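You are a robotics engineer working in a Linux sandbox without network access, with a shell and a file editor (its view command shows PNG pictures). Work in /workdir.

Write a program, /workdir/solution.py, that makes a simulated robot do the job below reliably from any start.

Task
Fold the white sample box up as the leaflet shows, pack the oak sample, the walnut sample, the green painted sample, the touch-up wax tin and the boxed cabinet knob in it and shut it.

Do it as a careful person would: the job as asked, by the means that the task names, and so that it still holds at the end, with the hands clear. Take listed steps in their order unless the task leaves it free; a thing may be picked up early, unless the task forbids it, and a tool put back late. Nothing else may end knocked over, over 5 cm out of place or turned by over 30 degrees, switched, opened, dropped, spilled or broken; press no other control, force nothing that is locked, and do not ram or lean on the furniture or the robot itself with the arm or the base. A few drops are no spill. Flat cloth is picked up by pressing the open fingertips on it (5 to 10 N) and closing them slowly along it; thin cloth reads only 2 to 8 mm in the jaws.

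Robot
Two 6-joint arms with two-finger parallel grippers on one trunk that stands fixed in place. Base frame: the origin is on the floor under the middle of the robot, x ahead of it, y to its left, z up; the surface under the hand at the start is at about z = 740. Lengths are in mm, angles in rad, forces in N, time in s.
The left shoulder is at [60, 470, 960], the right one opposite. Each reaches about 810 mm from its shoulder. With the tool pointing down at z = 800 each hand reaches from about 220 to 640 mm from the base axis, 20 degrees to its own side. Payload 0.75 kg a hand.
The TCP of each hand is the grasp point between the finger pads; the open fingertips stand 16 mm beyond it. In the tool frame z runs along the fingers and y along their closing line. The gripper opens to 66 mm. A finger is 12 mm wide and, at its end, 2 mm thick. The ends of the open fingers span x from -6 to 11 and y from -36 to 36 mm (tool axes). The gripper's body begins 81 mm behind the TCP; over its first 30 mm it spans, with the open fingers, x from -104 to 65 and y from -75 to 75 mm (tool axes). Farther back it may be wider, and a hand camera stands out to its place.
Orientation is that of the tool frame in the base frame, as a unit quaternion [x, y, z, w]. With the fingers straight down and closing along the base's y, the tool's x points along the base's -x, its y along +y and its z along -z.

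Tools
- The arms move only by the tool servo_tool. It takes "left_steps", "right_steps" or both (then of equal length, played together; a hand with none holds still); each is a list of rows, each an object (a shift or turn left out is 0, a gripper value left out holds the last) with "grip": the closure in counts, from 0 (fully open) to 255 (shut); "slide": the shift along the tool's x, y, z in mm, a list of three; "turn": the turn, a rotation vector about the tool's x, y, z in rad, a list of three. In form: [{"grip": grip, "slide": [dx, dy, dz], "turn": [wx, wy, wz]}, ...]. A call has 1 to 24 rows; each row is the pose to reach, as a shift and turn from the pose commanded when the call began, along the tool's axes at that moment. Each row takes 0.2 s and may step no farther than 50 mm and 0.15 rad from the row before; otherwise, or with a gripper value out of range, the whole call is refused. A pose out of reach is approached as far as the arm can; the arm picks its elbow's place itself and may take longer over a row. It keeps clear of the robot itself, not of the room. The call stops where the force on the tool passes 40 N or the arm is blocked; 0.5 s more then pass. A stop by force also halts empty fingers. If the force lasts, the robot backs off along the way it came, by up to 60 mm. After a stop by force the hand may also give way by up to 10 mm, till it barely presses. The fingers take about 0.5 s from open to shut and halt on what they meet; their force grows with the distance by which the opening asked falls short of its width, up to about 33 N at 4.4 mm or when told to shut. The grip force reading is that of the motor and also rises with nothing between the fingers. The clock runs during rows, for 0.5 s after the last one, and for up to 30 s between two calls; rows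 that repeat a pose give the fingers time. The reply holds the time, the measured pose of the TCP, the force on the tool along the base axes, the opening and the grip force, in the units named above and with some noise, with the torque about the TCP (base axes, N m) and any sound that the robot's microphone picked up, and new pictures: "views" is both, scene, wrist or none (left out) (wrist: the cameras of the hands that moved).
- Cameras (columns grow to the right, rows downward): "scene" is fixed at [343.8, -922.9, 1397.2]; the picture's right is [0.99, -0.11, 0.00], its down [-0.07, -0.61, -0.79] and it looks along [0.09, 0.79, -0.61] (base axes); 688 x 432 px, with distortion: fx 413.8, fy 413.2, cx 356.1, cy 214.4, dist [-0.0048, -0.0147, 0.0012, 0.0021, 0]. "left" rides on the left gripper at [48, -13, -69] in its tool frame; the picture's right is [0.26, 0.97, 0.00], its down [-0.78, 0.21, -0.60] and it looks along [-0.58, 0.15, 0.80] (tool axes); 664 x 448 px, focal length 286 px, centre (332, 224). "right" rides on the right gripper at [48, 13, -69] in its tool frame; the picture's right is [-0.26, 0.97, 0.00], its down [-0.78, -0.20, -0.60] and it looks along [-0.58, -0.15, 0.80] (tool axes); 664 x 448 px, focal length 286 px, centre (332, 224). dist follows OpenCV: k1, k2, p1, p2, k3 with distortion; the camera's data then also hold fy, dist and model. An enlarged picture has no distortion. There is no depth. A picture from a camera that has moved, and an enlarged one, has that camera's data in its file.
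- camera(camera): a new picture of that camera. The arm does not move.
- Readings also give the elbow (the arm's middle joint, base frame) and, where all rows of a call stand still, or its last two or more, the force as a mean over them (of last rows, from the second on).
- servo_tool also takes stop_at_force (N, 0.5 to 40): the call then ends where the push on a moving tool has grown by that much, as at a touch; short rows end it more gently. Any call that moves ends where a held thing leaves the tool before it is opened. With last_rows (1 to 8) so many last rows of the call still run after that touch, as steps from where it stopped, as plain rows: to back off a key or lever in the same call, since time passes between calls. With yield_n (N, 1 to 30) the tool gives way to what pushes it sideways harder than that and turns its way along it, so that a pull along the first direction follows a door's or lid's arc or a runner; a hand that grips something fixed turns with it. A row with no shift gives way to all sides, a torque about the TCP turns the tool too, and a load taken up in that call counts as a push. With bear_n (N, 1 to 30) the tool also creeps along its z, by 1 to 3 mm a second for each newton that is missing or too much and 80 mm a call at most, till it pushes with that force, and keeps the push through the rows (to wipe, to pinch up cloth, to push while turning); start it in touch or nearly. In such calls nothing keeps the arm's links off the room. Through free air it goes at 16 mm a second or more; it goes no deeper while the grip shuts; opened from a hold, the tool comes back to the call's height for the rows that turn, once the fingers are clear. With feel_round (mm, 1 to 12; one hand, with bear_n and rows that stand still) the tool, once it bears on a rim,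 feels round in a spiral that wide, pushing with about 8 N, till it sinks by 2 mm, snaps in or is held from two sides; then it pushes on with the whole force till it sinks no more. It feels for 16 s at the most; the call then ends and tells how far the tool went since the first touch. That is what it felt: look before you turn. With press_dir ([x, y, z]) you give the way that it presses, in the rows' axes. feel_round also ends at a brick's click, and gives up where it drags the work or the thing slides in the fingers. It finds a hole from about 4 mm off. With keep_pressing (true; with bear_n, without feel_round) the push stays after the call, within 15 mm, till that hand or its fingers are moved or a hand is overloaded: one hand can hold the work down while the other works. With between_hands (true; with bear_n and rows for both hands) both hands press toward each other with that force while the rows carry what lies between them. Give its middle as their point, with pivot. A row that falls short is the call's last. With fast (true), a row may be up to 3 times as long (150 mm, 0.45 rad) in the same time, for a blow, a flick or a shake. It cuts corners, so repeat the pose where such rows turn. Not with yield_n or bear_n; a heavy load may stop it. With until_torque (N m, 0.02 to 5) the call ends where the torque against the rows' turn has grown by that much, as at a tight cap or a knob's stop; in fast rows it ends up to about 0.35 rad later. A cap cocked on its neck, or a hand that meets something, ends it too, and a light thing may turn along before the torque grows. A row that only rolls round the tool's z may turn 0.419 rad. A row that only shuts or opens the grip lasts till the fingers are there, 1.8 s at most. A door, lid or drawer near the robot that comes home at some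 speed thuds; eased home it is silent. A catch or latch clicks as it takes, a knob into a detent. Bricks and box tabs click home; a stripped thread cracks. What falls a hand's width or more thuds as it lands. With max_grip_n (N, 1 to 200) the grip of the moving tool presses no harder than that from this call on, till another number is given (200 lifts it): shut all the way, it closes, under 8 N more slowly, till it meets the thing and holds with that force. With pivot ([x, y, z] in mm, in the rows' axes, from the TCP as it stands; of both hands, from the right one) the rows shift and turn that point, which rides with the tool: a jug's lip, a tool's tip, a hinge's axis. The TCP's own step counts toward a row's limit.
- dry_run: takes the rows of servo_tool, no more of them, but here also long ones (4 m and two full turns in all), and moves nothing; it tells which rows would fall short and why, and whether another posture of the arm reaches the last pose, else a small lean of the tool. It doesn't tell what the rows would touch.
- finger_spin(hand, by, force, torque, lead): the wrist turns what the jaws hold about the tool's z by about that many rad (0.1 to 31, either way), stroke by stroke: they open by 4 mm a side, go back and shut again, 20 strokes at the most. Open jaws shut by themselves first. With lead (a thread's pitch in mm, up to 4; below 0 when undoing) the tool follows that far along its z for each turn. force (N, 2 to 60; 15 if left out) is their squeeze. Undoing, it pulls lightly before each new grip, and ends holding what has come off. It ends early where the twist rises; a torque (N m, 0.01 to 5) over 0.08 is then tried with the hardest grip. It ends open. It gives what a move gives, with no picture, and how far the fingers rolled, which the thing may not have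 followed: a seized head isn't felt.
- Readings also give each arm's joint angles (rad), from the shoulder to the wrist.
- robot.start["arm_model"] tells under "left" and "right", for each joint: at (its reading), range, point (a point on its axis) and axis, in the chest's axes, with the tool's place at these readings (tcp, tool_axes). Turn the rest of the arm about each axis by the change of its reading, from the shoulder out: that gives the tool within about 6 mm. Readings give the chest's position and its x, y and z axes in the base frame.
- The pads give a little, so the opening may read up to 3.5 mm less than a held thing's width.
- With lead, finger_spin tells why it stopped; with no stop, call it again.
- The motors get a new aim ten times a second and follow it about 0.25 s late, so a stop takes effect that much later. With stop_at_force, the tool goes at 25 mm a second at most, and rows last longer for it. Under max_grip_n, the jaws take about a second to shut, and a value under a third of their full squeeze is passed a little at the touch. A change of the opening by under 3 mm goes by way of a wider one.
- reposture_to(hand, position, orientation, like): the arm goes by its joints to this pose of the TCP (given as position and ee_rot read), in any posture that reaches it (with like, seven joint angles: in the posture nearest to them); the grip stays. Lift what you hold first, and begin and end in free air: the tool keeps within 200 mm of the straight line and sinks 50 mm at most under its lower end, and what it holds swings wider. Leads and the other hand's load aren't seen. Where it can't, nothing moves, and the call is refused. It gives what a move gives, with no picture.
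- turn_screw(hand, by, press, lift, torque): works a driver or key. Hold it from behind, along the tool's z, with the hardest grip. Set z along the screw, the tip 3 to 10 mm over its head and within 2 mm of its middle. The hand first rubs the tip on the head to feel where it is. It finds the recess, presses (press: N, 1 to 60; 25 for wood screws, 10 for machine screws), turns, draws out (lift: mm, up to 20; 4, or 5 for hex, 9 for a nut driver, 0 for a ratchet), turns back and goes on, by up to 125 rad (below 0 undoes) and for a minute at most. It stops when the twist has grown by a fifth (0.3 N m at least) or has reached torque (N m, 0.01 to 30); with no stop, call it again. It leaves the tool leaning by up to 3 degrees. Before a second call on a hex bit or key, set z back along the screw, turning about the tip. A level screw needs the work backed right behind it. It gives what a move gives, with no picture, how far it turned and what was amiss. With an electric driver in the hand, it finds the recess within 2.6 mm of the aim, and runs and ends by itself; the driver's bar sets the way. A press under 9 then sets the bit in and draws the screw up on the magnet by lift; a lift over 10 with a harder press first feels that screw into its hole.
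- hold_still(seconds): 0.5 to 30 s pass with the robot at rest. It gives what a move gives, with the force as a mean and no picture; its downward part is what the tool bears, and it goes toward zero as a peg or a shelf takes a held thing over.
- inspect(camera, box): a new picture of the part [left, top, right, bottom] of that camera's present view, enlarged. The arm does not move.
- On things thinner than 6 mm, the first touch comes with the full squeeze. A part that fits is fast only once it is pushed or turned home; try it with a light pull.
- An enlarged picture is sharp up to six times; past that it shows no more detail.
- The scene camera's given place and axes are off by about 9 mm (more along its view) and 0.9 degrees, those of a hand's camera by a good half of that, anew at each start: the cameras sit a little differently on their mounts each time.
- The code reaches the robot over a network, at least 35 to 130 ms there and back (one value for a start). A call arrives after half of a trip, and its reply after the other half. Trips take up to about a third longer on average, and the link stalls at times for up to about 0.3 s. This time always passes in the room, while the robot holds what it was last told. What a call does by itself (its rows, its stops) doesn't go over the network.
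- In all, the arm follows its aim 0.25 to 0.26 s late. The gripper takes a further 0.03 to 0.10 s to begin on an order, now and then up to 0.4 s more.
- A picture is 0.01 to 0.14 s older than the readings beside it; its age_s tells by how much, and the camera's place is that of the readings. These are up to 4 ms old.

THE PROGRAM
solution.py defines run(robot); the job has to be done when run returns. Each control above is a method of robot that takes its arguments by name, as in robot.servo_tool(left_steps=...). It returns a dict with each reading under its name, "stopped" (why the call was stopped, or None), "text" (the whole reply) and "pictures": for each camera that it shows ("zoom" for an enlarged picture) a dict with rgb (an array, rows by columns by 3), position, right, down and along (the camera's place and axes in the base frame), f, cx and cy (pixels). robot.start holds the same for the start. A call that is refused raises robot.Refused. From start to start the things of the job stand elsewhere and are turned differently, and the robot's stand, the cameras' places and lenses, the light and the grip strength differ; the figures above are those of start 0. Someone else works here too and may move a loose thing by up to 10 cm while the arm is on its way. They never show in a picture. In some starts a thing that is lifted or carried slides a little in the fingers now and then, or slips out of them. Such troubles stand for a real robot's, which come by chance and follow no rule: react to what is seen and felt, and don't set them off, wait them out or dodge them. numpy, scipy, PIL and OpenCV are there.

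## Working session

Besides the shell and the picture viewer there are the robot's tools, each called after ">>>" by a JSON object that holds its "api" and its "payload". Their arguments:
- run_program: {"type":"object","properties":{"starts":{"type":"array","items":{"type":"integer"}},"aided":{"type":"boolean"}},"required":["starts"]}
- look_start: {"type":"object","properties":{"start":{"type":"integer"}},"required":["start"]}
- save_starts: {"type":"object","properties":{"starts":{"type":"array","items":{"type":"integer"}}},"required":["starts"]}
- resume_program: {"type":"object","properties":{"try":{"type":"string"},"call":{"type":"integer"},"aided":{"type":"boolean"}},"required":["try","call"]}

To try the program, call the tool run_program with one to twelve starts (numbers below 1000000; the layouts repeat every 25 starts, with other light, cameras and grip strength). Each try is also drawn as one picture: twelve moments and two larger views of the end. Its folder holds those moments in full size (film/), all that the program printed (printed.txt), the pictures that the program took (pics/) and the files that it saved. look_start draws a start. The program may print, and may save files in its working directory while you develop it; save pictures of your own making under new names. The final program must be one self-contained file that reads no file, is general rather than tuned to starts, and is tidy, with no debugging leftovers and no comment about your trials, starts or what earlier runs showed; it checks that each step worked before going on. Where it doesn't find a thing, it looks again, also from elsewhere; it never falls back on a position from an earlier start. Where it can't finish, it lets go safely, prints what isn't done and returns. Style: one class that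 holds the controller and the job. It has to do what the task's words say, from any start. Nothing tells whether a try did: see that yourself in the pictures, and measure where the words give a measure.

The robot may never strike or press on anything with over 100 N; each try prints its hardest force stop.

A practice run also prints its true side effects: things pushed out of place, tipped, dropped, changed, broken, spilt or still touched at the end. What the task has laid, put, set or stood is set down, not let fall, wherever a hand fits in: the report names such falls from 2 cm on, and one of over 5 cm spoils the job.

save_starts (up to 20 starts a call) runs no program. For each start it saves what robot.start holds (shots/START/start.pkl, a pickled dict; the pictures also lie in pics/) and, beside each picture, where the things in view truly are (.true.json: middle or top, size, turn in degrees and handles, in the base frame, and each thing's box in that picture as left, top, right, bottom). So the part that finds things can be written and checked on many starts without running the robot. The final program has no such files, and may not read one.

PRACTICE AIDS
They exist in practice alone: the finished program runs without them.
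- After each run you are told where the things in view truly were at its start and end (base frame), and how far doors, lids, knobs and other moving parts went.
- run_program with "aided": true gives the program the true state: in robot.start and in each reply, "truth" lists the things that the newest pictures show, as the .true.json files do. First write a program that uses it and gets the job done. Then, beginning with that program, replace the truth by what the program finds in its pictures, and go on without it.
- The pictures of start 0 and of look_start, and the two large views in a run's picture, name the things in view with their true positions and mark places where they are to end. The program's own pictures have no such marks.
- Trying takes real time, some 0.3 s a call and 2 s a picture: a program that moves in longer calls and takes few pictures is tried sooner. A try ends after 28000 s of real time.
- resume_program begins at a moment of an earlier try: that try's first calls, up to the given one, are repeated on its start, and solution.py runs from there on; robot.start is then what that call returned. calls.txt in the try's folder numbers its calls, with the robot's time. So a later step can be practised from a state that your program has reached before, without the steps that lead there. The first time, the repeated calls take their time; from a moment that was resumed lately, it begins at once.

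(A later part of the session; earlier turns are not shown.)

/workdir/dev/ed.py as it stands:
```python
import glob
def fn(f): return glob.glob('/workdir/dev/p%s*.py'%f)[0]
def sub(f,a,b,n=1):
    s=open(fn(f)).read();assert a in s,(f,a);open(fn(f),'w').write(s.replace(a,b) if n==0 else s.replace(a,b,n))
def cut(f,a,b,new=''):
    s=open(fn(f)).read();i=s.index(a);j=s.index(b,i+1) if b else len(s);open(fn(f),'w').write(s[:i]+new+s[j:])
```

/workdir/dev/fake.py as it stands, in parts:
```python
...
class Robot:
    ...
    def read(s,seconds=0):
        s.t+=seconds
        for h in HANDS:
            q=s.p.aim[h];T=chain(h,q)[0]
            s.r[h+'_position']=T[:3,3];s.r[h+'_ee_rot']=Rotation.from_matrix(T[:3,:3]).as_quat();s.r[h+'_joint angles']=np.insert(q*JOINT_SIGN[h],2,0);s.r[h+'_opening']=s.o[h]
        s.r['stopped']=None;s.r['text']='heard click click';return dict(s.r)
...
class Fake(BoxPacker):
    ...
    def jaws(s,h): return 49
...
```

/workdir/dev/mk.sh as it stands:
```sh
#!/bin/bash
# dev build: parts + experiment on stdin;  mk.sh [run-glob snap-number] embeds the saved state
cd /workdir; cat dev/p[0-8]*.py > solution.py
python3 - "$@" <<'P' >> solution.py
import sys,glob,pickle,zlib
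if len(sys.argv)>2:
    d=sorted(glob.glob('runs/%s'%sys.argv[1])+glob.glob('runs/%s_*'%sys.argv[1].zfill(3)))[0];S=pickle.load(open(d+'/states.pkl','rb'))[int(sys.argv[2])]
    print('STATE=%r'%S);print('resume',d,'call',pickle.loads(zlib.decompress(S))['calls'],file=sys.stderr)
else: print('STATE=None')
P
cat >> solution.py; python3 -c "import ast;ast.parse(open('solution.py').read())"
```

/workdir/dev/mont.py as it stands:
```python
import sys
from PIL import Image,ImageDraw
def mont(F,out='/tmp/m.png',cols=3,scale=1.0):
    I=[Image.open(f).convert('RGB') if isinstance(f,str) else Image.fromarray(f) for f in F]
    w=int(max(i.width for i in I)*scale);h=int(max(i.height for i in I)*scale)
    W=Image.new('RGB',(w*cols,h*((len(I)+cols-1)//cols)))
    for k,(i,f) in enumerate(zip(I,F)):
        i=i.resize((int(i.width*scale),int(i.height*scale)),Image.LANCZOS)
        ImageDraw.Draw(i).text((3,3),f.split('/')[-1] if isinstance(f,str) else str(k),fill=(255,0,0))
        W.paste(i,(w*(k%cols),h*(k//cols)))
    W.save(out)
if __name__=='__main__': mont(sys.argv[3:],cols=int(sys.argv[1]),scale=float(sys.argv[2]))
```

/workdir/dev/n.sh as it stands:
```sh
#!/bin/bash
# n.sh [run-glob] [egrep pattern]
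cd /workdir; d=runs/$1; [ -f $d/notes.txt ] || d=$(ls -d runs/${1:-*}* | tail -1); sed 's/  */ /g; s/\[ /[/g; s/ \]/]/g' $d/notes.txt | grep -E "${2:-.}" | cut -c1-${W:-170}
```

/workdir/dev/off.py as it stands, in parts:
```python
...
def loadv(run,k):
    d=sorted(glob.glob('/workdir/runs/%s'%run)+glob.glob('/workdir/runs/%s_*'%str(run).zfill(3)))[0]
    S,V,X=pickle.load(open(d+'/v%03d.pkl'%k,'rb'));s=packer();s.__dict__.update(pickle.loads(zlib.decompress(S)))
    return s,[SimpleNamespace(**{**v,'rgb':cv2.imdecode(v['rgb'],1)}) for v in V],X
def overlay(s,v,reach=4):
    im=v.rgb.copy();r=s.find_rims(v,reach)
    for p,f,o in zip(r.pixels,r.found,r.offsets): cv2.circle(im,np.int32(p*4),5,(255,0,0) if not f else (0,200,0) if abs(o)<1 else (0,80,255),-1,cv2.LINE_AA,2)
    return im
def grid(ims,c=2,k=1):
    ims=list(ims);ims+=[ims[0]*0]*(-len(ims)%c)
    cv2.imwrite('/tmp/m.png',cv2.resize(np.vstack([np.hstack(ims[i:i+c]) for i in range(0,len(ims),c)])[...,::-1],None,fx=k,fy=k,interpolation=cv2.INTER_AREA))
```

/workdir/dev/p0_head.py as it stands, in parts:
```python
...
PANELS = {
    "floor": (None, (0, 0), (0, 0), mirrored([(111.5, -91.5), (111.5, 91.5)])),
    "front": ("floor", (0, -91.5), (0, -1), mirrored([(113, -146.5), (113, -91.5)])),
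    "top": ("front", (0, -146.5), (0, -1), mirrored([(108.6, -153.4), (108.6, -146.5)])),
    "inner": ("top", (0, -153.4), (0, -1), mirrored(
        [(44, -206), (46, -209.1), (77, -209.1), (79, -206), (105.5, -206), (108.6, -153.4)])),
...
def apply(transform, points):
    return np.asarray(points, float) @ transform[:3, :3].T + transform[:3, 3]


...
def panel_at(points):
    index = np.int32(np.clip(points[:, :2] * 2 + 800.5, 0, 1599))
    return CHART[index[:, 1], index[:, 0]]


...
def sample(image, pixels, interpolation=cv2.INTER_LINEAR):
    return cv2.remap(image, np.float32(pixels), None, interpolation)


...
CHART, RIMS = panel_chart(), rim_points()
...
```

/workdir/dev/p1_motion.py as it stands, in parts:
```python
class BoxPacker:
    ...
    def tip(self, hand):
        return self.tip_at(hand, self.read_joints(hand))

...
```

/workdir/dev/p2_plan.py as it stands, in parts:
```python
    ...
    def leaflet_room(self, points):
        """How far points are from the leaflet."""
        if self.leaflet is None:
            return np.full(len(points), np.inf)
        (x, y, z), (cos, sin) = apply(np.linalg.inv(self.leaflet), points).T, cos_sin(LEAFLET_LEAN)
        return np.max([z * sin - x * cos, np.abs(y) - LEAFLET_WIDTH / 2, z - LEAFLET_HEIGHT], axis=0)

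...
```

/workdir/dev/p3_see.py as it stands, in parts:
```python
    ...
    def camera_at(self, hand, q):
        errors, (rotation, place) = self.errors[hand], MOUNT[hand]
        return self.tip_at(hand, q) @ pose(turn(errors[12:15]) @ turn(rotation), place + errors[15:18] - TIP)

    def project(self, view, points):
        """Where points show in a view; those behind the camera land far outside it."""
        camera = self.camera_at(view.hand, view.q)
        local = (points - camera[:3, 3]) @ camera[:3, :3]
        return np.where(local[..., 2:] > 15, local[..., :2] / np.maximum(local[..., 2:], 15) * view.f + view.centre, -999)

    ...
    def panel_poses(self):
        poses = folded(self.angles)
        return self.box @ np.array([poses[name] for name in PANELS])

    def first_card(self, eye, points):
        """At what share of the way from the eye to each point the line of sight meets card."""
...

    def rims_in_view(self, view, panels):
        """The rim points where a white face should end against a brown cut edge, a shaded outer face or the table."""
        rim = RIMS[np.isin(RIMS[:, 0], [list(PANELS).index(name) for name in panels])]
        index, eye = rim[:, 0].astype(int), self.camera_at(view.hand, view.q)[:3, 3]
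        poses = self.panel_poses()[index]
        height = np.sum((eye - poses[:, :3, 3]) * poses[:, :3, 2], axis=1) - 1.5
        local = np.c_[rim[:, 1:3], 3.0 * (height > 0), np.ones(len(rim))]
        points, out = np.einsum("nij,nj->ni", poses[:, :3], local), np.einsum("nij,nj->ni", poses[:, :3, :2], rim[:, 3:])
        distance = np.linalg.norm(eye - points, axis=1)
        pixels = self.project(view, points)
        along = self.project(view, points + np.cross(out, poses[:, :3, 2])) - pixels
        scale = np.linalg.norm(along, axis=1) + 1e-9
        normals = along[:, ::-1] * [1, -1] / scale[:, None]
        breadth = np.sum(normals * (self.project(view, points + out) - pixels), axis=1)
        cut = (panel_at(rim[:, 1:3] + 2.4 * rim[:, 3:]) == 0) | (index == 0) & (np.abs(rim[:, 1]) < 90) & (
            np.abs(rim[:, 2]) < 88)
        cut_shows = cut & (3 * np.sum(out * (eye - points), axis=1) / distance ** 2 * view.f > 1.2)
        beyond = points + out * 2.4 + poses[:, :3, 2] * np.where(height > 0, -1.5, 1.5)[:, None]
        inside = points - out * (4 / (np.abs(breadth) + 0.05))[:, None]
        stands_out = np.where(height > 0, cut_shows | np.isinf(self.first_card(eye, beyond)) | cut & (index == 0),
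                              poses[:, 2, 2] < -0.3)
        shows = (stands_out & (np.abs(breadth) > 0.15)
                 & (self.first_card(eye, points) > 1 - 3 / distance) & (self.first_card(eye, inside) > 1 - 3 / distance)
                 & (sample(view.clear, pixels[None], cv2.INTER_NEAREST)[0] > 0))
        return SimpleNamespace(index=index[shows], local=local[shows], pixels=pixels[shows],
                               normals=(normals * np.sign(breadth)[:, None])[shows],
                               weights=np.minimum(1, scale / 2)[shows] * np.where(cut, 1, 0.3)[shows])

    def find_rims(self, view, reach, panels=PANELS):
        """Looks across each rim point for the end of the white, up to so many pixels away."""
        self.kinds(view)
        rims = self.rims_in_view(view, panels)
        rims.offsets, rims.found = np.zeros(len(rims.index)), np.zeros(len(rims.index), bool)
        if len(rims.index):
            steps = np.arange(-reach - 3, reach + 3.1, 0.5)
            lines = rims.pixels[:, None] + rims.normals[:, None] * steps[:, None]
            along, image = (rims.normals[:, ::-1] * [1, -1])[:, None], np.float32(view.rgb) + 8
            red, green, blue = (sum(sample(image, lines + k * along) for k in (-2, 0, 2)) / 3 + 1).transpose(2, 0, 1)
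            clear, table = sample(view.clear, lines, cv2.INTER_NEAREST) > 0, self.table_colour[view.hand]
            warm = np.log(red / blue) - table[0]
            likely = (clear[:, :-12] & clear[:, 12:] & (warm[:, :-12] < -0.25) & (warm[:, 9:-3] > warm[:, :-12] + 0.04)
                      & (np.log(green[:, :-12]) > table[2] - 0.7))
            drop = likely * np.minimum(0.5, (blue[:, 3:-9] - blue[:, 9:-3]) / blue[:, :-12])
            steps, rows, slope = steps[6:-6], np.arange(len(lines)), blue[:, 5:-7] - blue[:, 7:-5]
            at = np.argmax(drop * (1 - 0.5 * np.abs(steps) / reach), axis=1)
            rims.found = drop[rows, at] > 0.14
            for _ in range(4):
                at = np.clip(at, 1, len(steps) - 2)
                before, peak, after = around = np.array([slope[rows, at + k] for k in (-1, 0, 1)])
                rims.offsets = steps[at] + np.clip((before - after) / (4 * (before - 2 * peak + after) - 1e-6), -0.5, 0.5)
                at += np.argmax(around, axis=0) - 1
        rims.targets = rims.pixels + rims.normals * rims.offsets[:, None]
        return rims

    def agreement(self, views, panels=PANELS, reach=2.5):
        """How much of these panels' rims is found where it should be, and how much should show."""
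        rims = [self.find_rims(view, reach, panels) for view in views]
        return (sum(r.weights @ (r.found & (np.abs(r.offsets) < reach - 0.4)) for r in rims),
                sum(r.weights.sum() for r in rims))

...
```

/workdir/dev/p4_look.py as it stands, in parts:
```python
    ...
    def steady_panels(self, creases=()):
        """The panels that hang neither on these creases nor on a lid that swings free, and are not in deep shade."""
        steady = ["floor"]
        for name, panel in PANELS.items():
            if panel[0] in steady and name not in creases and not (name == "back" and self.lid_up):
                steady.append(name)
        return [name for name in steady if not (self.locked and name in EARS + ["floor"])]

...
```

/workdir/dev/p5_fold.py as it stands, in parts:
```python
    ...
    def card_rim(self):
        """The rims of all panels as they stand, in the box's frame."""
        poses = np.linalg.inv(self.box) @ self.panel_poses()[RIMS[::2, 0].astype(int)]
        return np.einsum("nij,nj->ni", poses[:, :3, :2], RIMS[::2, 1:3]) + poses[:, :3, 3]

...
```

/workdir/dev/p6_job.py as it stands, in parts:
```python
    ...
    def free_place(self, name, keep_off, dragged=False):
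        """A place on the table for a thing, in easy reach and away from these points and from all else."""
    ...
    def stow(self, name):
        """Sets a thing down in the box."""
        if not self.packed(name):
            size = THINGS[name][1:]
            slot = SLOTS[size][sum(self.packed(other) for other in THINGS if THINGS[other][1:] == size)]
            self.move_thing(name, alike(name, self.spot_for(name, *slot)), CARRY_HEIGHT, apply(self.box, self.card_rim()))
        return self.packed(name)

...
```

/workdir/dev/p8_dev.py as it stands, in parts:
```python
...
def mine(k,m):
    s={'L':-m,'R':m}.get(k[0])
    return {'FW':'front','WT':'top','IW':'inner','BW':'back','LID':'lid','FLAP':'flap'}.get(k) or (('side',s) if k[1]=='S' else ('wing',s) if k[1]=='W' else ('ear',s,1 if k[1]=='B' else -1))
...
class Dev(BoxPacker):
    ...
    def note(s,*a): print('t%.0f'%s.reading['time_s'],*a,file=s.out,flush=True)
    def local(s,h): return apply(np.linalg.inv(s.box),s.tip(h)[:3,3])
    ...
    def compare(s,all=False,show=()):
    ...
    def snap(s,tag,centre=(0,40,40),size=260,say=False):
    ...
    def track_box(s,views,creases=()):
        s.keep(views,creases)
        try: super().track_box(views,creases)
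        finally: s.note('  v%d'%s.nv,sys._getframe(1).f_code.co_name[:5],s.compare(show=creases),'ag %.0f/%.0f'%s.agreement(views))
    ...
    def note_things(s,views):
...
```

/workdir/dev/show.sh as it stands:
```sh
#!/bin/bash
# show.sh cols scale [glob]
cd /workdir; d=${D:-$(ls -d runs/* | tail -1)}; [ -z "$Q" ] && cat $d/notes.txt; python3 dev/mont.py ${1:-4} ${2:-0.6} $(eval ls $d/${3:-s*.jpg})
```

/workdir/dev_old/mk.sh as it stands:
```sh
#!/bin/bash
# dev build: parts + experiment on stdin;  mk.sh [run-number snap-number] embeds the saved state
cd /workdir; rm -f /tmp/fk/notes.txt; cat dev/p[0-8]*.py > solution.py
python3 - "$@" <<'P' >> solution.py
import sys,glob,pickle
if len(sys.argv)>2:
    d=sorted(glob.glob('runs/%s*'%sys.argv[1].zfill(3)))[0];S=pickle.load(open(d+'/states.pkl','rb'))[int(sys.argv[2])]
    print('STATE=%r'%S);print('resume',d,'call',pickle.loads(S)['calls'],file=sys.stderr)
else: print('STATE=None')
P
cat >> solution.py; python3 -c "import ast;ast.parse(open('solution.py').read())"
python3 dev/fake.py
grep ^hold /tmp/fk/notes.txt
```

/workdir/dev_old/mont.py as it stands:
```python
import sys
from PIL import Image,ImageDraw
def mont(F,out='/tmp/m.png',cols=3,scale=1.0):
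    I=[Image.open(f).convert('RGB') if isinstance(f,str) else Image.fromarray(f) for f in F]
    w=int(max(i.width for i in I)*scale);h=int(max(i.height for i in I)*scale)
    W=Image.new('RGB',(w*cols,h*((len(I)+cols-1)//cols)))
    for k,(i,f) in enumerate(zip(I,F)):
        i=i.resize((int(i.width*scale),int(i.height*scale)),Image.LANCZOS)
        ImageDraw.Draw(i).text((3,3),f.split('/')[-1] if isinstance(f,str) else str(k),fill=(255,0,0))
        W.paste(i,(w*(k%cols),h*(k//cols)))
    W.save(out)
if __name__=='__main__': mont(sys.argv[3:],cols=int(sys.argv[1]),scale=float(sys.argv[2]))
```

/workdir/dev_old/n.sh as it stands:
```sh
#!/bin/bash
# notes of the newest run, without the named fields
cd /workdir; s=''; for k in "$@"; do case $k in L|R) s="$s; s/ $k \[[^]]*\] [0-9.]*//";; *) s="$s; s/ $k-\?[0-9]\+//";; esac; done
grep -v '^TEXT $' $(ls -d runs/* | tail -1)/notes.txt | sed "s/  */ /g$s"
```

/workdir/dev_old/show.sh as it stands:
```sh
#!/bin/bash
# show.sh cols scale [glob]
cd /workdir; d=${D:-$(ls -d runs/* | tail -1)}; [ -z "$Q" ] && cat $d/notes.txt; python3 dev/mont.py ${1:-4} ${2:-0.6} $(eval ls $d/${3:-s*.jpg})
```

View /tmp/m.png

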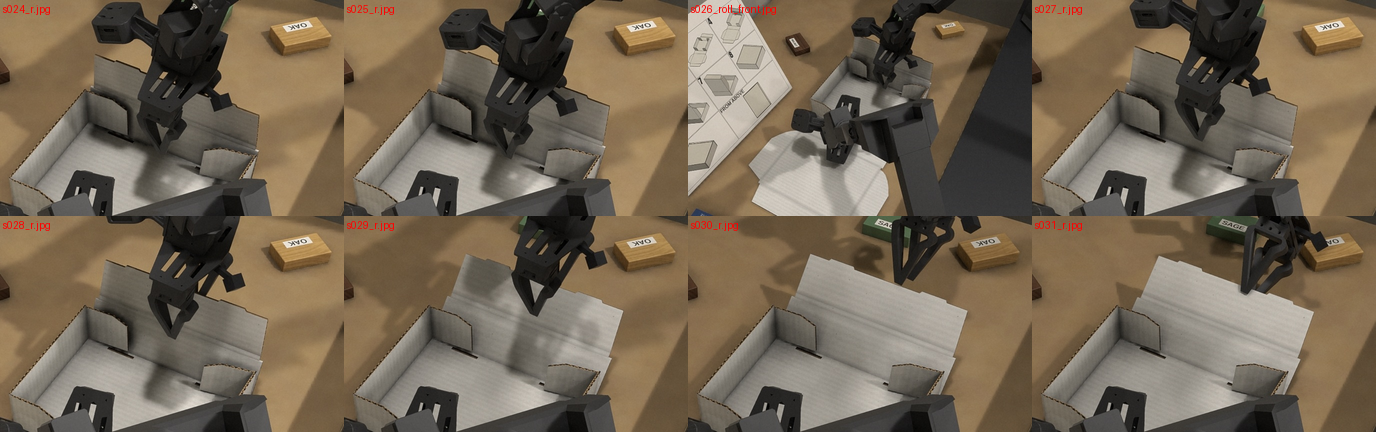

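```bash
cd /workdir/dev; for k in 0 1 2 5; do ./n.sh 073_start$k heard | cut -c1-70 | tr '\n' ';'; echo; done; W=175 ./n.sh 073_start0 | awk '{t=substr($1,2)+0} (t>100 && t<135) || (t>440 && t<462) || (t>640 && t<830)'; W=200 ./n.sh 073_start1 '!!|LOST|END' 
```

```text
t387 heard : click, click;
t590 heard : click, click;
t389 heard : click, click;
t530 heard : click, click;
t115 v7 pry box 424 -57 -3.2 err -0.5 -1.6 -0.5 ag 81/84
t126 #3 fold_flap box 424 -57 -3.2 err -3.1 -1.8 -1.2 LS8/158 LFE0/-70 LBE0/-70
t132 v8 watch box 427 -56 -2.3 err -0.6 -1.2 -0.2 LS82/91 LFE16/-37 LBE0/-37 ag 147/154
t132 !! not done
t132 > folding the near side #4
t442 v32 pry box 449 -109 -0.0 err 0.3 -1.4 -0.1 ag 45/49
t452 #19 fold_flap box 449 -109 -0.0 err 1.4 1.3 2.2 LW8/167
t459 v33 watch box 447 -112 -2.2 err 0.1 -1.5 -0.1 LW78/98 ag 86/90
t459 !! not done
t459 > folding the near wing #20
t658 v49 find_ gree 389 -61 err [0.5 2.3 -0.9]
t658 >> packing the boxed cabinet knob #26
t661 carry boxe (10, 0) [531. 390.6] [413. 9.3]
t666 v50 carry boxe 529 389 err [1. -0.8 0.3]
t686 v51 find_ boxe 415 10 err [1.4 -0.7 -0.7]
t686 >> packing the touch-up wax tin #26
t686 carry touc (10, 0) [612.2 273.2] [335. 8.6]
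t690 v52 carry touc 610 271 err [0.4 0.2 0.]
t714 v53 find_ 
t717 v54 find_ 
t720 v55 find_ touc 336 14 err [1.1 3.7 0.]
t720 >> packing the oak sample #26
t723 carry oak (20, 180) [689.5 -346.4] [329.7 -63.4]
t730 v56 carry oak 682 -345 err [-2.3 -3.7 -0.4]
t740 STOP a move ended early: stopped in row 13 (right hand): the held thing left the tool; the commanded pose is now the measured one [(array([-60.6, 385. , 289.8]), [0.2, -0
t757 v57 find_ 
t760 v58 find_ 
t760 v59 find_ 
t764 v60 find_ 
t777 v61 find_ waln 427 1 err [5.9 -4.8 9.4]; gree 362 7 err [1.8 -4.4 1.9]; touc 316 87 err [0.6 -2.4 0.]; boxe 397 78 err [3.8 -4. 0.5]
t777 !! packing the oak sample the oak sample is not in sight
t777 #27 trouble box 387 -37 0.5 err 26.4 -75.9 6.1
t782 v62 LOST box 387 -37 0.5 err 26.4 -75.9 6.1 ag 10/102
t782 v62 watch box 360 37 -5.8 err -0.9 -2.0 -0.2 ag 88/99
t782 v62 watch oak 350 -103 err [-0.6 1.4 -0.3]
t782 >> packing the oak sample #27
t786 carry oak (0, 0) [350.4 -102.6] [299.8 17.]
t788 v63 carry oak 350 -103 err [-1. 1.4 -0.4]
t811 v64 find_ oak 300 18 err [0.5 1.1 0.7]
t814 v65 watch box 361 37 -5.4 err 0.5 -2.3 0.1 ag 91/106
t817 v66 find_ 
t820 v67 find_ waln 426 2 err [5.5 -4.4 9.9]
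t822 v68 find_ touc 316 93 err [1.1 3.7 0.]
t822 > shutting the lid #28
t822 >> setting the touch-up wax tin aside #28
t826 carry touc (0, 0) [316.1 92.7] [372. 460.]
t344 !! not done
t368 !! not done
t391 !! not done
t662 !! not done
t1043 END #36 box 382 -42 0.2 err -2.8 -0.1 0.2 LFE90/90 RFE90/90 LBE88/90 FW90/90 WT83/82 IW97/97 BW88/88 LID93/94 FLAP88/86 {'oak ': [62.0, -29.0, 12.0], 'waln': [4.0, -27.0, 12.0], 'gree': [-57.0, 
```

```bash
cd /workdir/dev; W=400 ./n.sh 073_start0 STOP | cut -c120-; W=130 ./n.sh 073_start0 | awk '{t=substr($1,2)+0} (t>826 && t<975)'; W=130 ./n.sh 073_start1 | awk '{t=substr($1,2)+0} (t>320 && t<420) || (t>650 && t<665)'; grep -n " 7[34][0-9]\.[0-9]" ../runs/073_start0/calls.txt | cut -c1-140; ls ../runs/073_start0/film
```

```text
he measured one [(array([-60.6, 385. , 289.8]), [0.2, -0.3, 1.3]), (array([-57.7, -22.1, 76.9]), [1.9, 4.6, -0.2])]
t831 v69 carry touc 314 90 err [-1.4 1.4 0.]
t849 v70 find_ touc 371 460 err [2. 1.5 0.]
t849 >> setting the boxed cabinet knob aside #28
t849 carry boxe (10, 0) [393. 83.3] [528. 436.]
t854 v71 carry boxe 395 83 err [2.5 1. 0.1]
t874 v72 find_ boxe 526 437 err [0.6 0.4 -0.]
t874 >> setting the oak sample aside #28
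t874 carry oak (0, 0) [301.2 14.8] [444. 484.]
t878 v73 carry oak 302 18 err [0.8 -0.2 0.9]
t898 v74 find_ oak 443 485 err [1.7 1.2 0.]
t898 >> setting the green painted sample aside #28
t898 carry gree (0, 0) [364.1 12.6] [576. 496.]
t903 v75 carry gree 363 9 err [0.7 -2.1 0.7]
t922 v76 find_ gree 575 500 err [1.3 0.9 -0.1]
t922 >> setting the walnut sample aside #28
t922 carry waln (10, 0) [422.9 7.8] [456. 412.]
t927 v77 carry waln 423 5 err [0.9 -2.5 -0.5]
t947 v78 find_ 
t950 v79 find_ 
t954 v80 find_ 
t959 v81 find_ 
t973 v82 find_ 
t973 !! setting the walnut sample aside the walnut sample is not in sight
t973 #29 trouble box 361 37 -5.4 err -3.8 4.8 -0.2
t321 v27 watch box 378 -77 -7.6 err -1.7 0.5 0.1 RS85/? LFE0/-38 RFE-13/? RBE-13/? ag 158/162
t321 > folding the near back ear #6
t326 v28 confi box 379 -76 -7.6 err -1.6 1.6 0.1 ag 41/50
t337 #7 fold_ear box 379 -76 -7.6 err -1.8 1.4 0.2 LS91/82 LFE0/-38 LBE-38/171
t344 v29 watch box 378 -77 -7.7 err -1.9 0.3 0.1 LS82/82 LFE0/-38 LBE76/98 ag 167/174
t344 !! not done
t344 > folding the near back ear #8
t350 v30 confi box 379 -76 -7.7 err -1.6 1.6 0.1 LBE76/98 ag 30/39
t360 #9 fold_ear box 379 -76 -7.7 err -1.4 1.6 -0.0 LFE0/-38 LBE76/172
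t368 v31 watch box 378 -77 -7.7 err -1.3 0.6 0.2 LS82/82 LFE0/-38 LBE72/102 ag 169/173
t368 !! not done
t368 > folding the near back ear #10
t373 v32 confi box 379 -75 -7.7 err -1.0 3.0 0.2 LBE72/102 ag 30/39
t384 #11 fold_ear box 379 -75 -7.7 err -1.0 3.0 0.2 LFE0/-38 LBE72/172
t391 v33 watch box 379 -77 -7.7 err -1.6 0.3 -0.1 LS82/82 LFE0/-38 LBE72/103 ag 168/174
t391 !! not done
t391 > folding the near back ear #12
t396 v34 confi box 379 -75 -7.7 err -1.2 1.5 -0.0 LBE72/103 ag 29/38
t407 #13 fold_ear box 379 -75 -7.7 err -1.2 1.5 -0.0 LFE0/-38 LBE72/172
t415 v35 watch box 378 -77 -7.7 err -1.5 0.3 0.1 LS82/82 LFE0/-38 LBE88/104 ag 167/174
t415 > folding the far back ear #14
t415 drag to 414 -35 -0
t654 #23 fold_flap box 413 -198 -0.1 err 1.4 -2.1 0.9 LBE88/103 LW8/170
t662 v53 watch box 411 -196 -0.8 err -0.4 0.5 0.3 LBE88/103 LW83/100 ag 88/98
t662 !! not done
t662 > folding the near wing #24
350:350 730.5 s servo_tool
351:351 732.0 s servo_tool
352:352 732.7 s servo_tool
353:353 735.3 s servo_tool
354:354 736.7 s servo_tool
355:355 740.0 s servo_tool
356:356 745.2 s servo_tool
357:357 748.6 s servo_tool
00_0s.png
01_37s.png
02_77s.png
03_125s.png
04_178s.png
05_252s.png
06_399s.png
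07_550s.png
08_716s.png
09_837s.png
10_981s.png
11_1124s.png
```

```bash
cd /workdir/dev; python3 - <<'E' > /tmp/st.py
import pickle,zlib
S,V,X=pickle.load(open('/workdir/runs/073_start0/v055.pkl','rb'))
print('STATE=%r'%S);import sys;print(pickle.loads(zlib.decompress(S))['calls'],file=sys.stderr)
E
(cat /tmp/st.py; cat <<'E'
class X(Dev):
    def go(s,hand,points,*a,**k):
        if sys._getframe(1).f_code.co_name!='carry': return super().go(hand,points,*a,**k)
        for p in ([[p] for p in points] if len(points)==3 else [points]):
            super().go(hand,p,*a,views='wrist',**k);cv2.imwrite('s%03dw.jpg'%(s.n+1),s.reading['pictures'][hand]['rgb'][...,::-1]);T=dict(s.robot.fresh);s.snap('r',s.local(hand),110);T.update(s.robot.fresh)
            s.note(s.n,s.tip(hand)[:3,3],s.jaws(hand),{k:v for k,v in T.get('oak sample',{}).items() if k in('centre','yaw','tilt')},s.compare())
def run(robot): s=X(robot);s.limit=1;s.stow('oak sample')
E
) | ./mk.sh
```

```text
346
```

>>> {"api": "resume_program", "payload": {"try": "073_start0", "call": 346, "aided": true}}

```text
start 0: the program crashed; ended at 738 s after 11 calls; force stops 0; side effects: sample oak was dropped, not set down; oak sample was let fall 6 cm into its place; picture: runs/075_start0/film.png
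truly, at the start (base frame, mm): white sample box middle [401.0, -156.0, 741.0], turned -12.0 degrees; oak sample middle [684.0, -341.0, 749.0], turned -151.0 degrees; white sample box inside top [401.0, -154.0, 743.0], turned -12.0 degrees; walnut sample middle [493.0, -543.0, 749.0], turned 98.0 degrees; green painted sample middle [526.0, -393.0, 749.0], turned 59.0 degrees; touch-up wax tin middle [610.0, 271.0, 750.0], turned 142.0 degrees; boxed cabinet knob middle [528.0, 390.0, 752.0], turned -104.0 degrees; white sample box right front ear middle [512.0, -300.0, 741.0], turned to -0.0 degrees (shut 90.0, open 0.0); white sample box front wall middle [376.0, -272.0, 741.0], turned to -0.0 degrees (shut 90.0, open 0.0); white sample box wall top middle [369.0, -303.0, 741.0], turned to -0.0 degrees (shut 90.0, open 0.0); white sample box inner wall middle [363.0, -332.0, 741.0], turned to -0.0 degrees (shut 90.0, open 0.0); white sample box right side middle [537.0, -185.0, 741.0], turned to 0.0 degrees (shut 90.0, open 0.0); white sample box left lid wing middle [325.0, 103.0, 741.0], turned to 0.0 degrees (shut 90.0, open 0.0); white sample box lid middle [450.0, 72.0, 741.0], turned to 0.0 degrees (shut 90.0, open 0.0); white sample box left back ear middle [290.0, -12.0, 741.0], turned to 0.0 degrees (shut 90.0, open 0.0); white sample box back wall middle [426.0, -39.0, 741.0], turned to -0.0 degrees (shut 90.0, open 0.0)
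truly, at the end (base frame, mm): white sample box middle [386.0, -35.0, 741.0], turned 0.0 degrees; oak sample middle [659.0, -276.0, 749.0], turned -165.0 degrees; white sample box inside top [386.0, -33.0, 743.0], turned 0.0 degrees; walnut sample middle [449.0, -61.0, 752.0], turned 92.0 degrees; green painted sample middle [388.0, -63.0, 752.0], turned 91.0 degrees; touch-up wax tin middle [335.0, 10.0, 753.0], turned 171.0 degrees; boxed cabinet knob middle [413.0, 12.0, 755.0], turned -180.0 degrees; white sample box right front ear middle [469.0, -123.0, 770.0], turned to 89.6 degrees (shut 90.0, open 0.0); white sample box lid flap middle [383.0, 296.0, 762.0], turned to 61.3 degrees (shut 90.0, open 0.0); white sample box left lid wing middle [282.0, 201.0, 763.0], turned to 102.8 degrees (shut 90.0, open 0.0); leaflet middle [768.0, -22.0, 873.0], turned -82.0 degrees; white sample box lid middle [384.0, 198.0, 741.0], turned to -0.0 degrees (shut 90.0, open 0.0); white sample box wall top middle [387.0, -123.0, 797.0], turned to 83.8 degrees (shut 90.0, open 0.0); white sample box right side middle [498.0, -34.0, 769.0], turned to 88.9 degrees (shut 90.0, open 0.0); white sample box front wall middle [387.0, -127.0, 769.0], turned to 89.5 degrees (shut 90.0, open 0.0); white sample box right lid wing middle [487.0, 203.0, 763.0], turned to 101.1 degrees (shut 90.0, open 0.0)
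truly, parts that move: white sample box right front ear turns from 90 (shut) to 0 (open) degrees: -0 at the start, -31.6 to 159.8 on the way, 89.6 at the end; white sample box front wall turns from 90 (shut) to 0 (open) degrees: -0 at the start, -0.2 to 90.5 on the way, 89.5 at the end; white sample box wall top turns from 90 (shut) to 0 (open) degrees: -0 at the start, -0.2 to 111.6 on the way, 83.8 at the end; white sample box inner wall turns from 90 (shut) to 0 (open) degrees: -0 at the start, -0 to 109.8 on the way, 95.4 at the end; white sample box right side turns from 90 (shut) to 0 (open) degrees: 0 at the start, 0 to 147.9 on the way, 88.9 at the end; white sample box left lid wing turns from 90 (shut) to 0 (open) degrees: 0 at the start, 0 to 172 on the way, 102.8 at the end; white sample box lid turns from 90 (shut) to 0 (open) degrees: 0 at the start, -0.4 to 0.1 on the way, -0 at the end; white sample box left back ear turns from 90 (shut) to 0 (open) degrees: 0 at the start, -78.9 to 168.7 on the way, 96 at the end
Traceback (most recent call last):
  File "solution.py", line 1781, in run
    def run(robot): s=X(robot);s.limit=1;s.stow('oak sample')
                                         ~~~~~~^^^^^^^^^^^^^^
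  File "solution.py", line 1497, in stow
    self.move_thing(name, alike(name, self.spot_for(name, *slot)), CARRY_HEIGHT, apply(self.box, self.card_rim()))
    ~~~~~~~~~~~~~~~^^^^^^^^^^^^^^^^^^^^^^^^^^^^^^^^^^^^^^^^^^^^^^^^^^^^^^^^^^^^^^^^^^^^^^^^^^^^^^^^^^^^^^^^^^^^^^^
  File "solution.py", line 1451, in move_thing
    self.carry(name, plan, rise)
    ~~~~~~~~~~^^^^^^^^^^^^^^^^^^
  File "solution.py", line 1745, in carry
    s.cur=name;s.note('  carry',name[:4],plan[0],plan[1][:2,3],plan[2][:2,3]);super().carry(name,plan,rise)
                                                                              ~~~~~~~~~~~~~^^^^^^^^^^^^^^^^
  File "solution.py", line 1429, in carry
    self.go(hand, [gripping(blend(start, goal, t), manner, rise) for t in (0.5, 1, 1)], 200)
    ~~~~~~~^^^^^^^^^^^^^^^^^^^^^^^^^^^^^^^^^^^^^^^^^^^^^^^^^^^^^^^^^^^^^^^^^^^^^^^^^^^^^^^^^
  File "solution.py", line 1779, in go
    super().go(hand,p,*a,views='wrist',**k);cv2.imwrite('s%03dw.jpg'%(s.n+1),s.reading['pictures'][hand]['rgb'][...,::-1]);T=dict(s.robot.fresh);s.snap('r',s.local(hand),110);T.update(s.robot.fresh)
    ~~~~~~~~~~^^^^^^^^^^^^^^^^^^^^^^^^^^^^^
  File "solution.py", line 478, in go
    self.move({hand: points}, speed, **options)
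    ~~~~~~~~~^^^^^^^^^^^^^^^^^^^^^^^^^^^^^^^^^^
  File "solution.py", line 1713, in move
    super().move(ways,*a,**k);f=sys._getframe(1);by=(f.f_back if f.f_code.co_name=='go' else f).f_code.co_name
    ~~~~~~~~~~~~^^^^^^^^^^^^^
  File "solution.py", line 475, in move
    self.play(tracks, **options)
    ~~~~~~~~~^^^^^^^^^^^^^^^^^^^
  File "solution.py", line 1682, in play
    try: super().play(tracks,**k)
         ~~~~~~~~~~~~^^^^^^^^^^^^
  File "solution.py", line 457, in play
    raise Unfinished(f"a move ended early: {trouble}")
<run_path>.Unfinished: a move ended early: stopped in row 3 (right hand): the held thing left the tool; the commanded pose is now the measured one
```

```bash
cd /workdir/dev; ./n.sh; Q=1 ./show.sh 4 0.5 's0{28,29,30,31}*.jpg'
```

```text
t723 carry oak (20, 180) [689.5 -346.4] [329.7 -63.4]
t731 v56 carry oak 682 -345 err [-2.1 -3.5 -0.8]
t732 27 [683.5 -344.1 772.6] 60.1 {'centre': [684.0, -341.0, 749.0], 'yaw': -151.0, 'tilt': 0} box 387 -37 0.5 err 1.2 -1.8 0.1
t735 28 [685.5 -343.2 745.8] 45.0 {'centre': [686.0, -342.0, 750.0], 'yaw': -151.0, 'tilt': 0} box 387 -37 0.5 err 1.2 -1.8 0.1
t736 29 [682.9 -344.7 812.8] 46.3 {'centre': [683.0, -343.0, 767.0], 'yaw': -153.0, 'tilt': 23} box 387 -37 0.5 err 1.2 -1.8 0.1
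t738 STOP a move ended early: stopped in row 3 (right hand): the held thing left the tool; the commanded pose is now the measured one [(array([-60.6, 384.5, 290.]), [0.5,ls: cannot access 'runs/075_start0/s030*.jpg': No such file or directory
ls: cannot access 'runs/075_start0/s031*.jpg': No such file or directory
```

View /tmp/m.png

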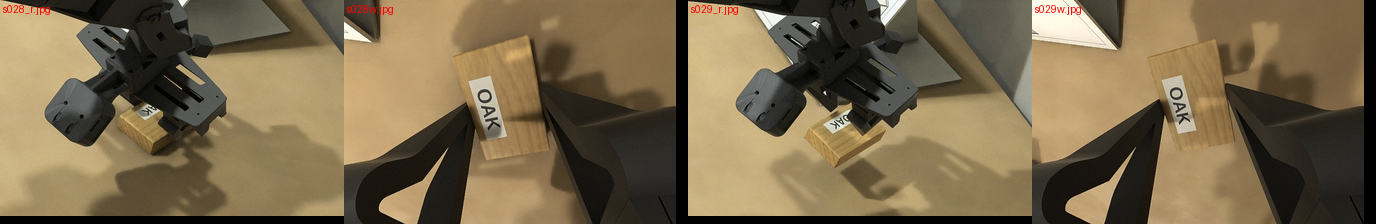

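```bash
cat > /tmp/t2.py <<'E'
exec(open('/workdir/dev/off.py').read())
ims=[]
for k in (78,79):
    s,V,X=loadv('073_start0',k);ims+=[V[0].rgb]
for r,k in(('073_start1',31),('073_start0',33)):
    s,V,X=loadv(r,k);s.track_box(V,X[0]);ims+=[overlay(s,v) for v in V]
grid(ims,2,1)
E
python3 /tmp/t2.py
```

```text
(no output)
```

View /tmp/m.png

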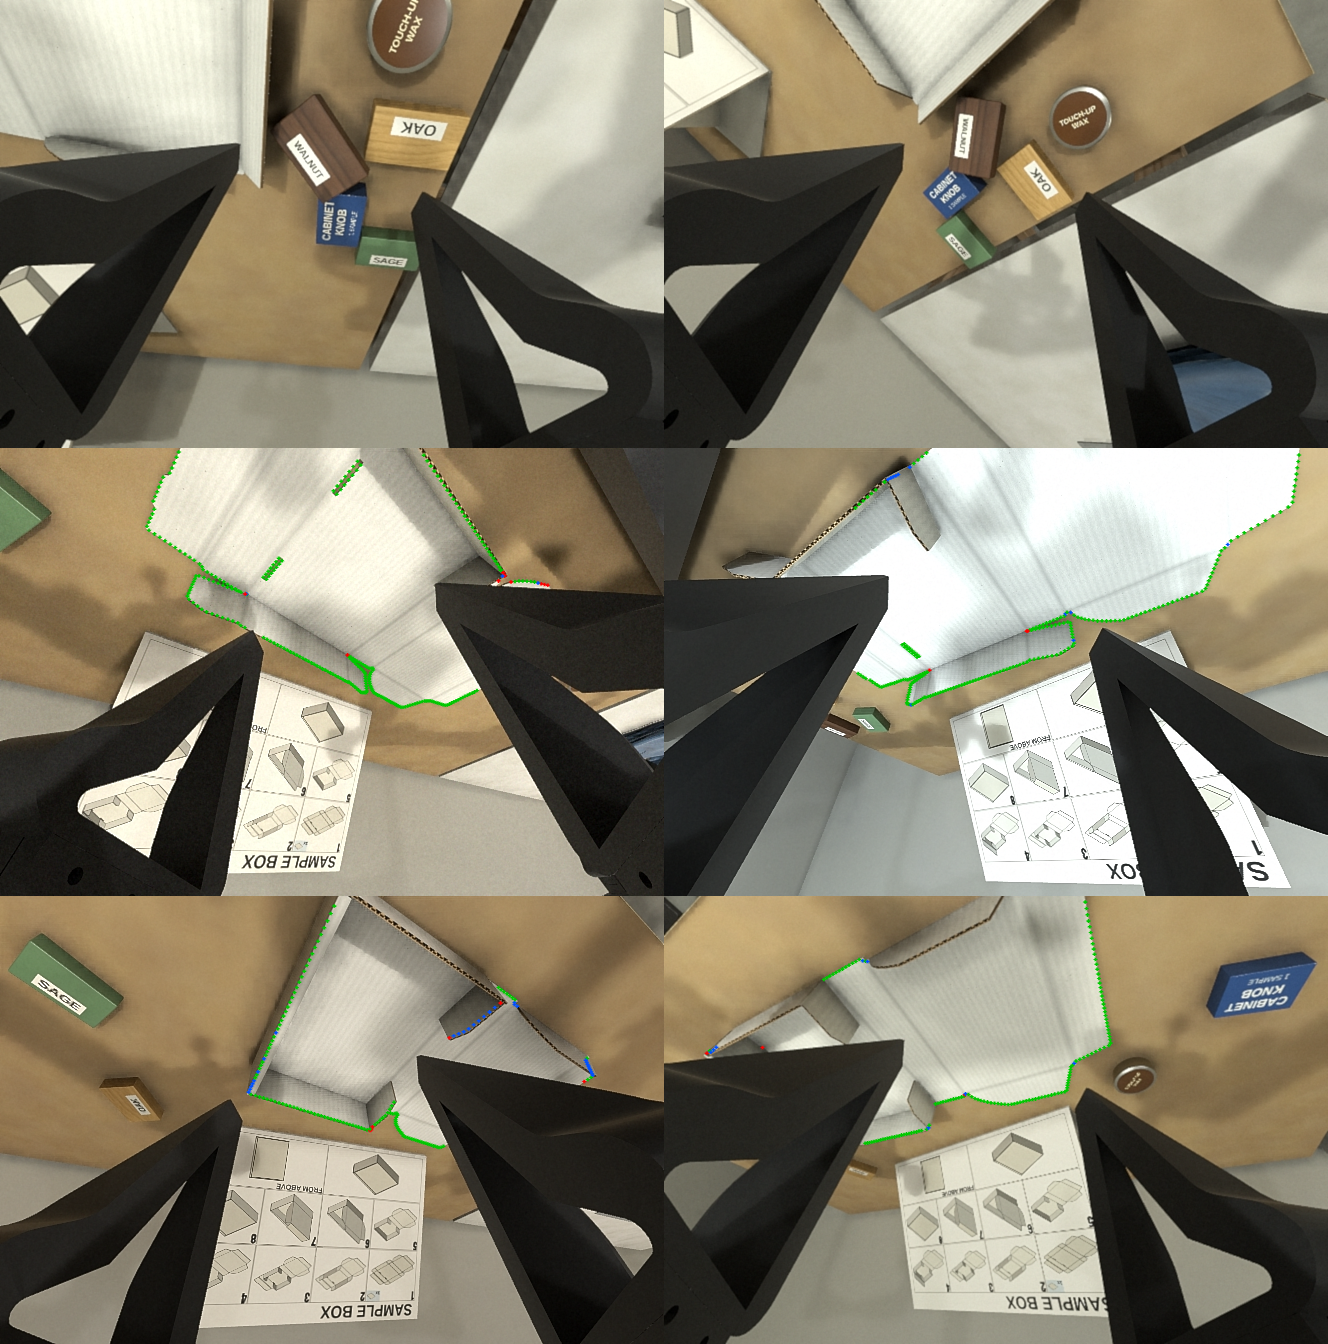

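```bash
cd /workdir/dev; cat > ang.py <<'E'
# replays the saved watch_box views: python3 ang.py run-glob
exec(open('/workdir/dev/off.py').read())
from multiprocessing import Pool
cv2.setNumThreads(1)
def one(d):
    out=[];n=os.path.basename(d)
    for l in open(d+'/notes.txt'):
        m=re.search(r'v(\d+) watch box (\S+) (\S+) (\S+) err (\S+) (\S+) (\S+)',l)
        if not m: continue
        s,V,X=loadv(n,int(m[1]));T=dict(re.findall(r' ([A-Z]+)-?\d+/(-?\d+)',l));mi=int(np.sign(np.linalg.det(s.box)))
        if 'front' in X[0]: break
        try: s.track_box(V,X[0])
        except Unfinished: out.append((n,m[1],'lost',99));continue
        t=np.float64(m.groups()[1:]);e=np.linalg.norm(s.box[:2,3]-t[:2]+t[3:5]);out.append((n,m[1],'box',e-np.linalg.norm(t[3:5])))
        f,sh=s.agreement(V,s.steady_panels());out.append((n,m[1],'miss',20*(1-f/sh)))
        for a,v in T.items():
            if mine(a,mi) in X[0]: out.append((n,m[1],a+('0' if int(v)<0 else ''),s.angles[mine(a,mi)]-int(v)))
    return out
R=sum(Pool(2).map(one,sorted(glob.glob('/workdir/runs/%s'%sys.argv[1])),1),[])
for k in sorted({r[2] for r in R}):
    e=np.array([r[3] for r in R if r[2]==k]);print(k,len(e),'mean %.1f sd %.1f'%(e.mean(),e.std()),' '.join('%s/%s:%.0f'%(r[0][9:],r[1],r[3]) for r in R if r[2]==k and abs(r[3])>(25 if '0' in k else 6))[:150])
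E
export OMP_NUM_THREADS=1; python3 ang.py '073*'; python3 - <<'E'
exec(open('ed.py').read())
cut(3,"    def rims_in_view","    def find_rims",'''    def rims_in_view(self, view, panels):
        """The rim points where white card should end against a brown cut edge, a shaded outer face or the table."""
        rim = RIMS[np.isin(RIMS[:, 0], [list(PANELS).index(name) for name in panels])]
        index, eye = rim[:, 0].astype(int), self.camera_at(view.hand, view.q)[:3, 3]
        poses = self.panel_poses()[index, :3]
        local, face = np.c_[rim[:, 1:3], np.tile([1.5, 1], (len(rim), 1))], poses[..., 2]
        sight, out = eye - np.einsum("nij,nj->ni", poses, local), np.einsum("nij,nj->ni", poses[..., :2], rim[:, 3:])
        distance, face_shows = np.linalg.norm(sight, axis=1), np.sum(sight * face, axis=1) > 0
        slot = (index == 0) & np.all(np.abs(rim[:, 1:3]) < 88, axis=1)
        cut = slot | (panel_at(rim[:, 1:3] + 2.4 * rim[:, 3:]) == 0)
        cut_shows = cut & (3 * np.sum(out * sight, axis=1) / distance ** 2 * view.f > 1.2)
        local[:, 2] = 3 * (face_shows | cut_shows)
        points = np.einsum("nij,nj->ni", poses, local)
        pixels, across = self.project(view, points), np.where(cut_shows[:, None], -face, out)
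        along = self.project(view, points + np.cross(out, face)) - pixels
        scale = np.linalg.norm(along, axis=1) + 1e-9
        normals = along[:, ::-1] * [1, -1] / scale[:, None]
        breadth = np.sum(normals * (self.project(view, points + across) - pixels), axis=1)
        white = self.first_card(eye, points - across * (4 / (np.abs(breadth) + 0.05))[:, None])
        alone = slot | np.isinf(self.first_card(eye, points + 2.4 * out - 1.5 * face))
        shows = ((cut_shows | np.where(face_shows, alone, face[:, 2] < -0.3)) & (np.abs(breadth) > 0.15)
                 & (np.minimum(self.first_card(eye, points), white) > 1 - 3 / distance) & np.isfinite(white)
                 & (sample(view.clear, pixels[None], cv2.INTER_NEAREST)[0] > 0))
        return SimpleNamespace(index=index[shows], local=local[shows], pixels=pixels[shows],
                               normals=(normals * np.sign(breadth)[:, None])[shows],
                               weights=np.minimum(1, scale / 2)[shows] * np.where(cut, 1, 0.3)[shows])

''')
E
echo; python3 ang.py '073*'
```

```text
FLAP 4 mean -2.1 sd 0.2 
LBE 9 mean -22.6 sd 25.5 1/29:-22 1/31:-30 1/33:-31 1/35:-16 4/21:-88 4/23:-10
LBE0 6 mean 5.9 sd 13.9 0/8:37
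LFE 6 mean -2.5 sd 6.5 10/30:-16
LFE0 6 mean 43.4 sd 9.0 0/8:53 0/10:58 1/16:38 10/8:39 2/10:34 4/12:38
LS 21 mean -2.1 sd 2.6 0/8:-9 0/25:-7 10/30:-6
LW 6 mean -8.8 sd 9.7 0/33:-20 1/53:-17 2/33:-18
RBE 2 mean -42.9 sd 35.4 5/22:-78 5/24:-8
RBE0 1 mean 0.2 sd 0.0 
RFE 1 mean 2.0 sd 0.0 
RFE0 1 mean 26.0 sd 0.0 5/8:26
RS 3 mean -0.0 sd 0.7 
RW 1 mean -5.0 sd 0.0 
box 111 mean -0.0 sd 0.3 
lost 1 mean 99.0 sd 0.0 0/92:99
miss 111 mean 0.8 sd 0.5 

FLAP 4 mean -2.3 sd 0.2 
LBE 9 mean -2.5 sd 0.4 
LBE0 6 mean 0.8 sd 0.6 
LFE 6 mean -0.4 sd 0.7 
LFE0 6 mean 34.4 sd 4.1 0/8:29 0/10:33 1/16:38 10/8:39 2/10:30 4/12:38
LS 21 mean -0.9 sd 1.2 0/25:-6
LW 6 mean -1.1 sd 0.3 
RBE 2 mean -0.4 sd 3.1 
RBE0 1 mean 1.2 sd 0.0 
RFE 1 mean -0.6 sd 0.0 
RFE0 1 mean 26.0 sd 0.0 5/8:26
RS 3 mean -0.8 sd 0.2 
RW 1 mean -0.8 sd 0.0 
box 111 mean 0.3 sd 0.8 
lost 1 mean 99.0 sd 0.0 0/92:99
miss 111 mean 1.0 sd 0.7 
```

```bash
cd /workdir/dev; W=130 ./n.sh 073_start2 | awk '{t=substr($1,2)+0} (t>755 && t<800)';  W=330 ./n.sh 073_start5 | awk '{t=substr($1,2)+0} (t>255 && t<300)' | sed 's/a move ended.*measured one//';  W=130 ./n.sh 073_start5 'fetch|carry [a-z]+ +\(|tow|drag'; cat > /tmp/t2.py <<'E'
exec(open('/workdir/dev/off.py').read())
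ims=[]
for l in open('/workdir/runs/073_start2/notes.txt'):
    if 'find_ gree' in l: k=int(re.search(r'v(\d+)',l)[1]);break
s,V,X=loadv('073_start2',k);ims+=[V[0].rgb];n='green painted sample';s.note_things(V)
print(s.leaflet[:2,3],np.degrees(np.arcsin(s.leaflet[1,0])),s.things[n][:2,3],s.leaflet_room(s.things[n][None,:3,3]),s.free_place(n,apply(s.box,s.card_rim()),True))
ims+=[cv2.resize(cv2.imread(glob.glob('/workdir/runs/073_start2/s*end.jpg')[0])[...,::-1],(664,448))]
grid(ims,2,1)
E
python3 /tmp/t2.py; grep -h -A8 leaflet ../shots/2/*/*scene*.true.json | tr -d ' \n' | grep -o '"name":"leaflet[^}]*' | cut -c1-200
```

```text
t763 v59 find_ oak 407 -60 err [1.6 -2.9 -5.7]
t763 >> packing the green painted sample #24
t763 fetch gree
t766 v60 find_ gree 711 -228 err [-1.5 -6.7 0.7]
t780 v61 find_ gree 713 -226 err [-0.1 -5.5 1.1]
t780 >> packing the green painted sample #24
t780 fetch gree
t783 v62 find_ gree 712 -228 err [-0.9 -6.8 0.7]
t796 v63 find_ gree 711 -227 err [0.4 -6.1 1.6]
t796 >> packing the green painted sample #24
t796 fetch gree
t799 v64 find_ gree 710 -228 err [-1.2 -7.2 0.4]
t259 #5 fold_flap box 385 83 3.3 err 5.1 -2.5 -3.4 LS8/150 LFE0/-39 LBE0/-39
t266 v20 watch box 377 88 7.1 err -3.0 1.5 0.4 LS86/? LFE-17/? RFE0/-26 LBE-16/? ag 171/181
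t266 > folding the near back ear #6
t273 v21 confi box 378 87 6.8 err -2.1 0.9 0.1 RFE0/-26 ag 44/50
t283 #7 fold_ear box 378 87 6.8 err -2.9 0.9 0.1 RS86/77 RFE0/-26 RBE-24/166
t284 STOP  [(array([-0.1, -51.5, 4.5]), [-0.7, 1.6, 2.3]), (array([-47.2, 57.1, 8.3]), [-5.3, -9.0, 2.6])]
t284 !! folding the near back ear 
t284 #8 trouble box 378 87 6.8 err -3.3 1.7 0.2 RS86/76 RFE0/-26 RBE-24/150
t296 v22 watch box 373 90 6.5 err -3.0 1.7 0.3 RS88/74 RFE0/-26 RBE17/95 ag 153/159
t296 > folding the near back ear #9
t68 drag to 426 35 -3
t130 drag to 390 80 -0
t147 drag to 390 80 0
t168 carry boxe (0, 0) [527.5 313.2] [528. 412.]
t189 drag to 390 80 0
t324 carry oak (20, 0) [628.8 -207.] [396. -428.]
t347 drag to 420 20 -0
t538 tow to 450 95 0
t624 tow to 390 170 -3
t737 tow to 392 5 0
t758 carry oak (0, 0) [396.6 -426.3] [336. -500.]
t784 carry oak (30, 0) [336.1 -499.3] [451.2 33.7]
t824 carry touc (10, 0) [445.6 525.7] [340.5 -37.3]
t853 carry waln (20, 0) [502. -483.6] [393.2 34.2]
t884 carry boxe (30, 0) [529.5 418.5] [418.5 -34.]
t888 carry boxe (20, 180) [527. 413.8] [418.5 -34.]
t915 fetch boxe
t925 fetch boxe
t935 fetch boxe
t945 carry boxe (20, 180) [541.2 438.4] [418.5 -34.]
t975 carry gree (10, 0) [594.6 -361.3] [335.2 34.8]
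[646.43  37.47] 7.499999999999999 [ 710.54 -227.72] [61.3] [ 540. -272.  740.]
```

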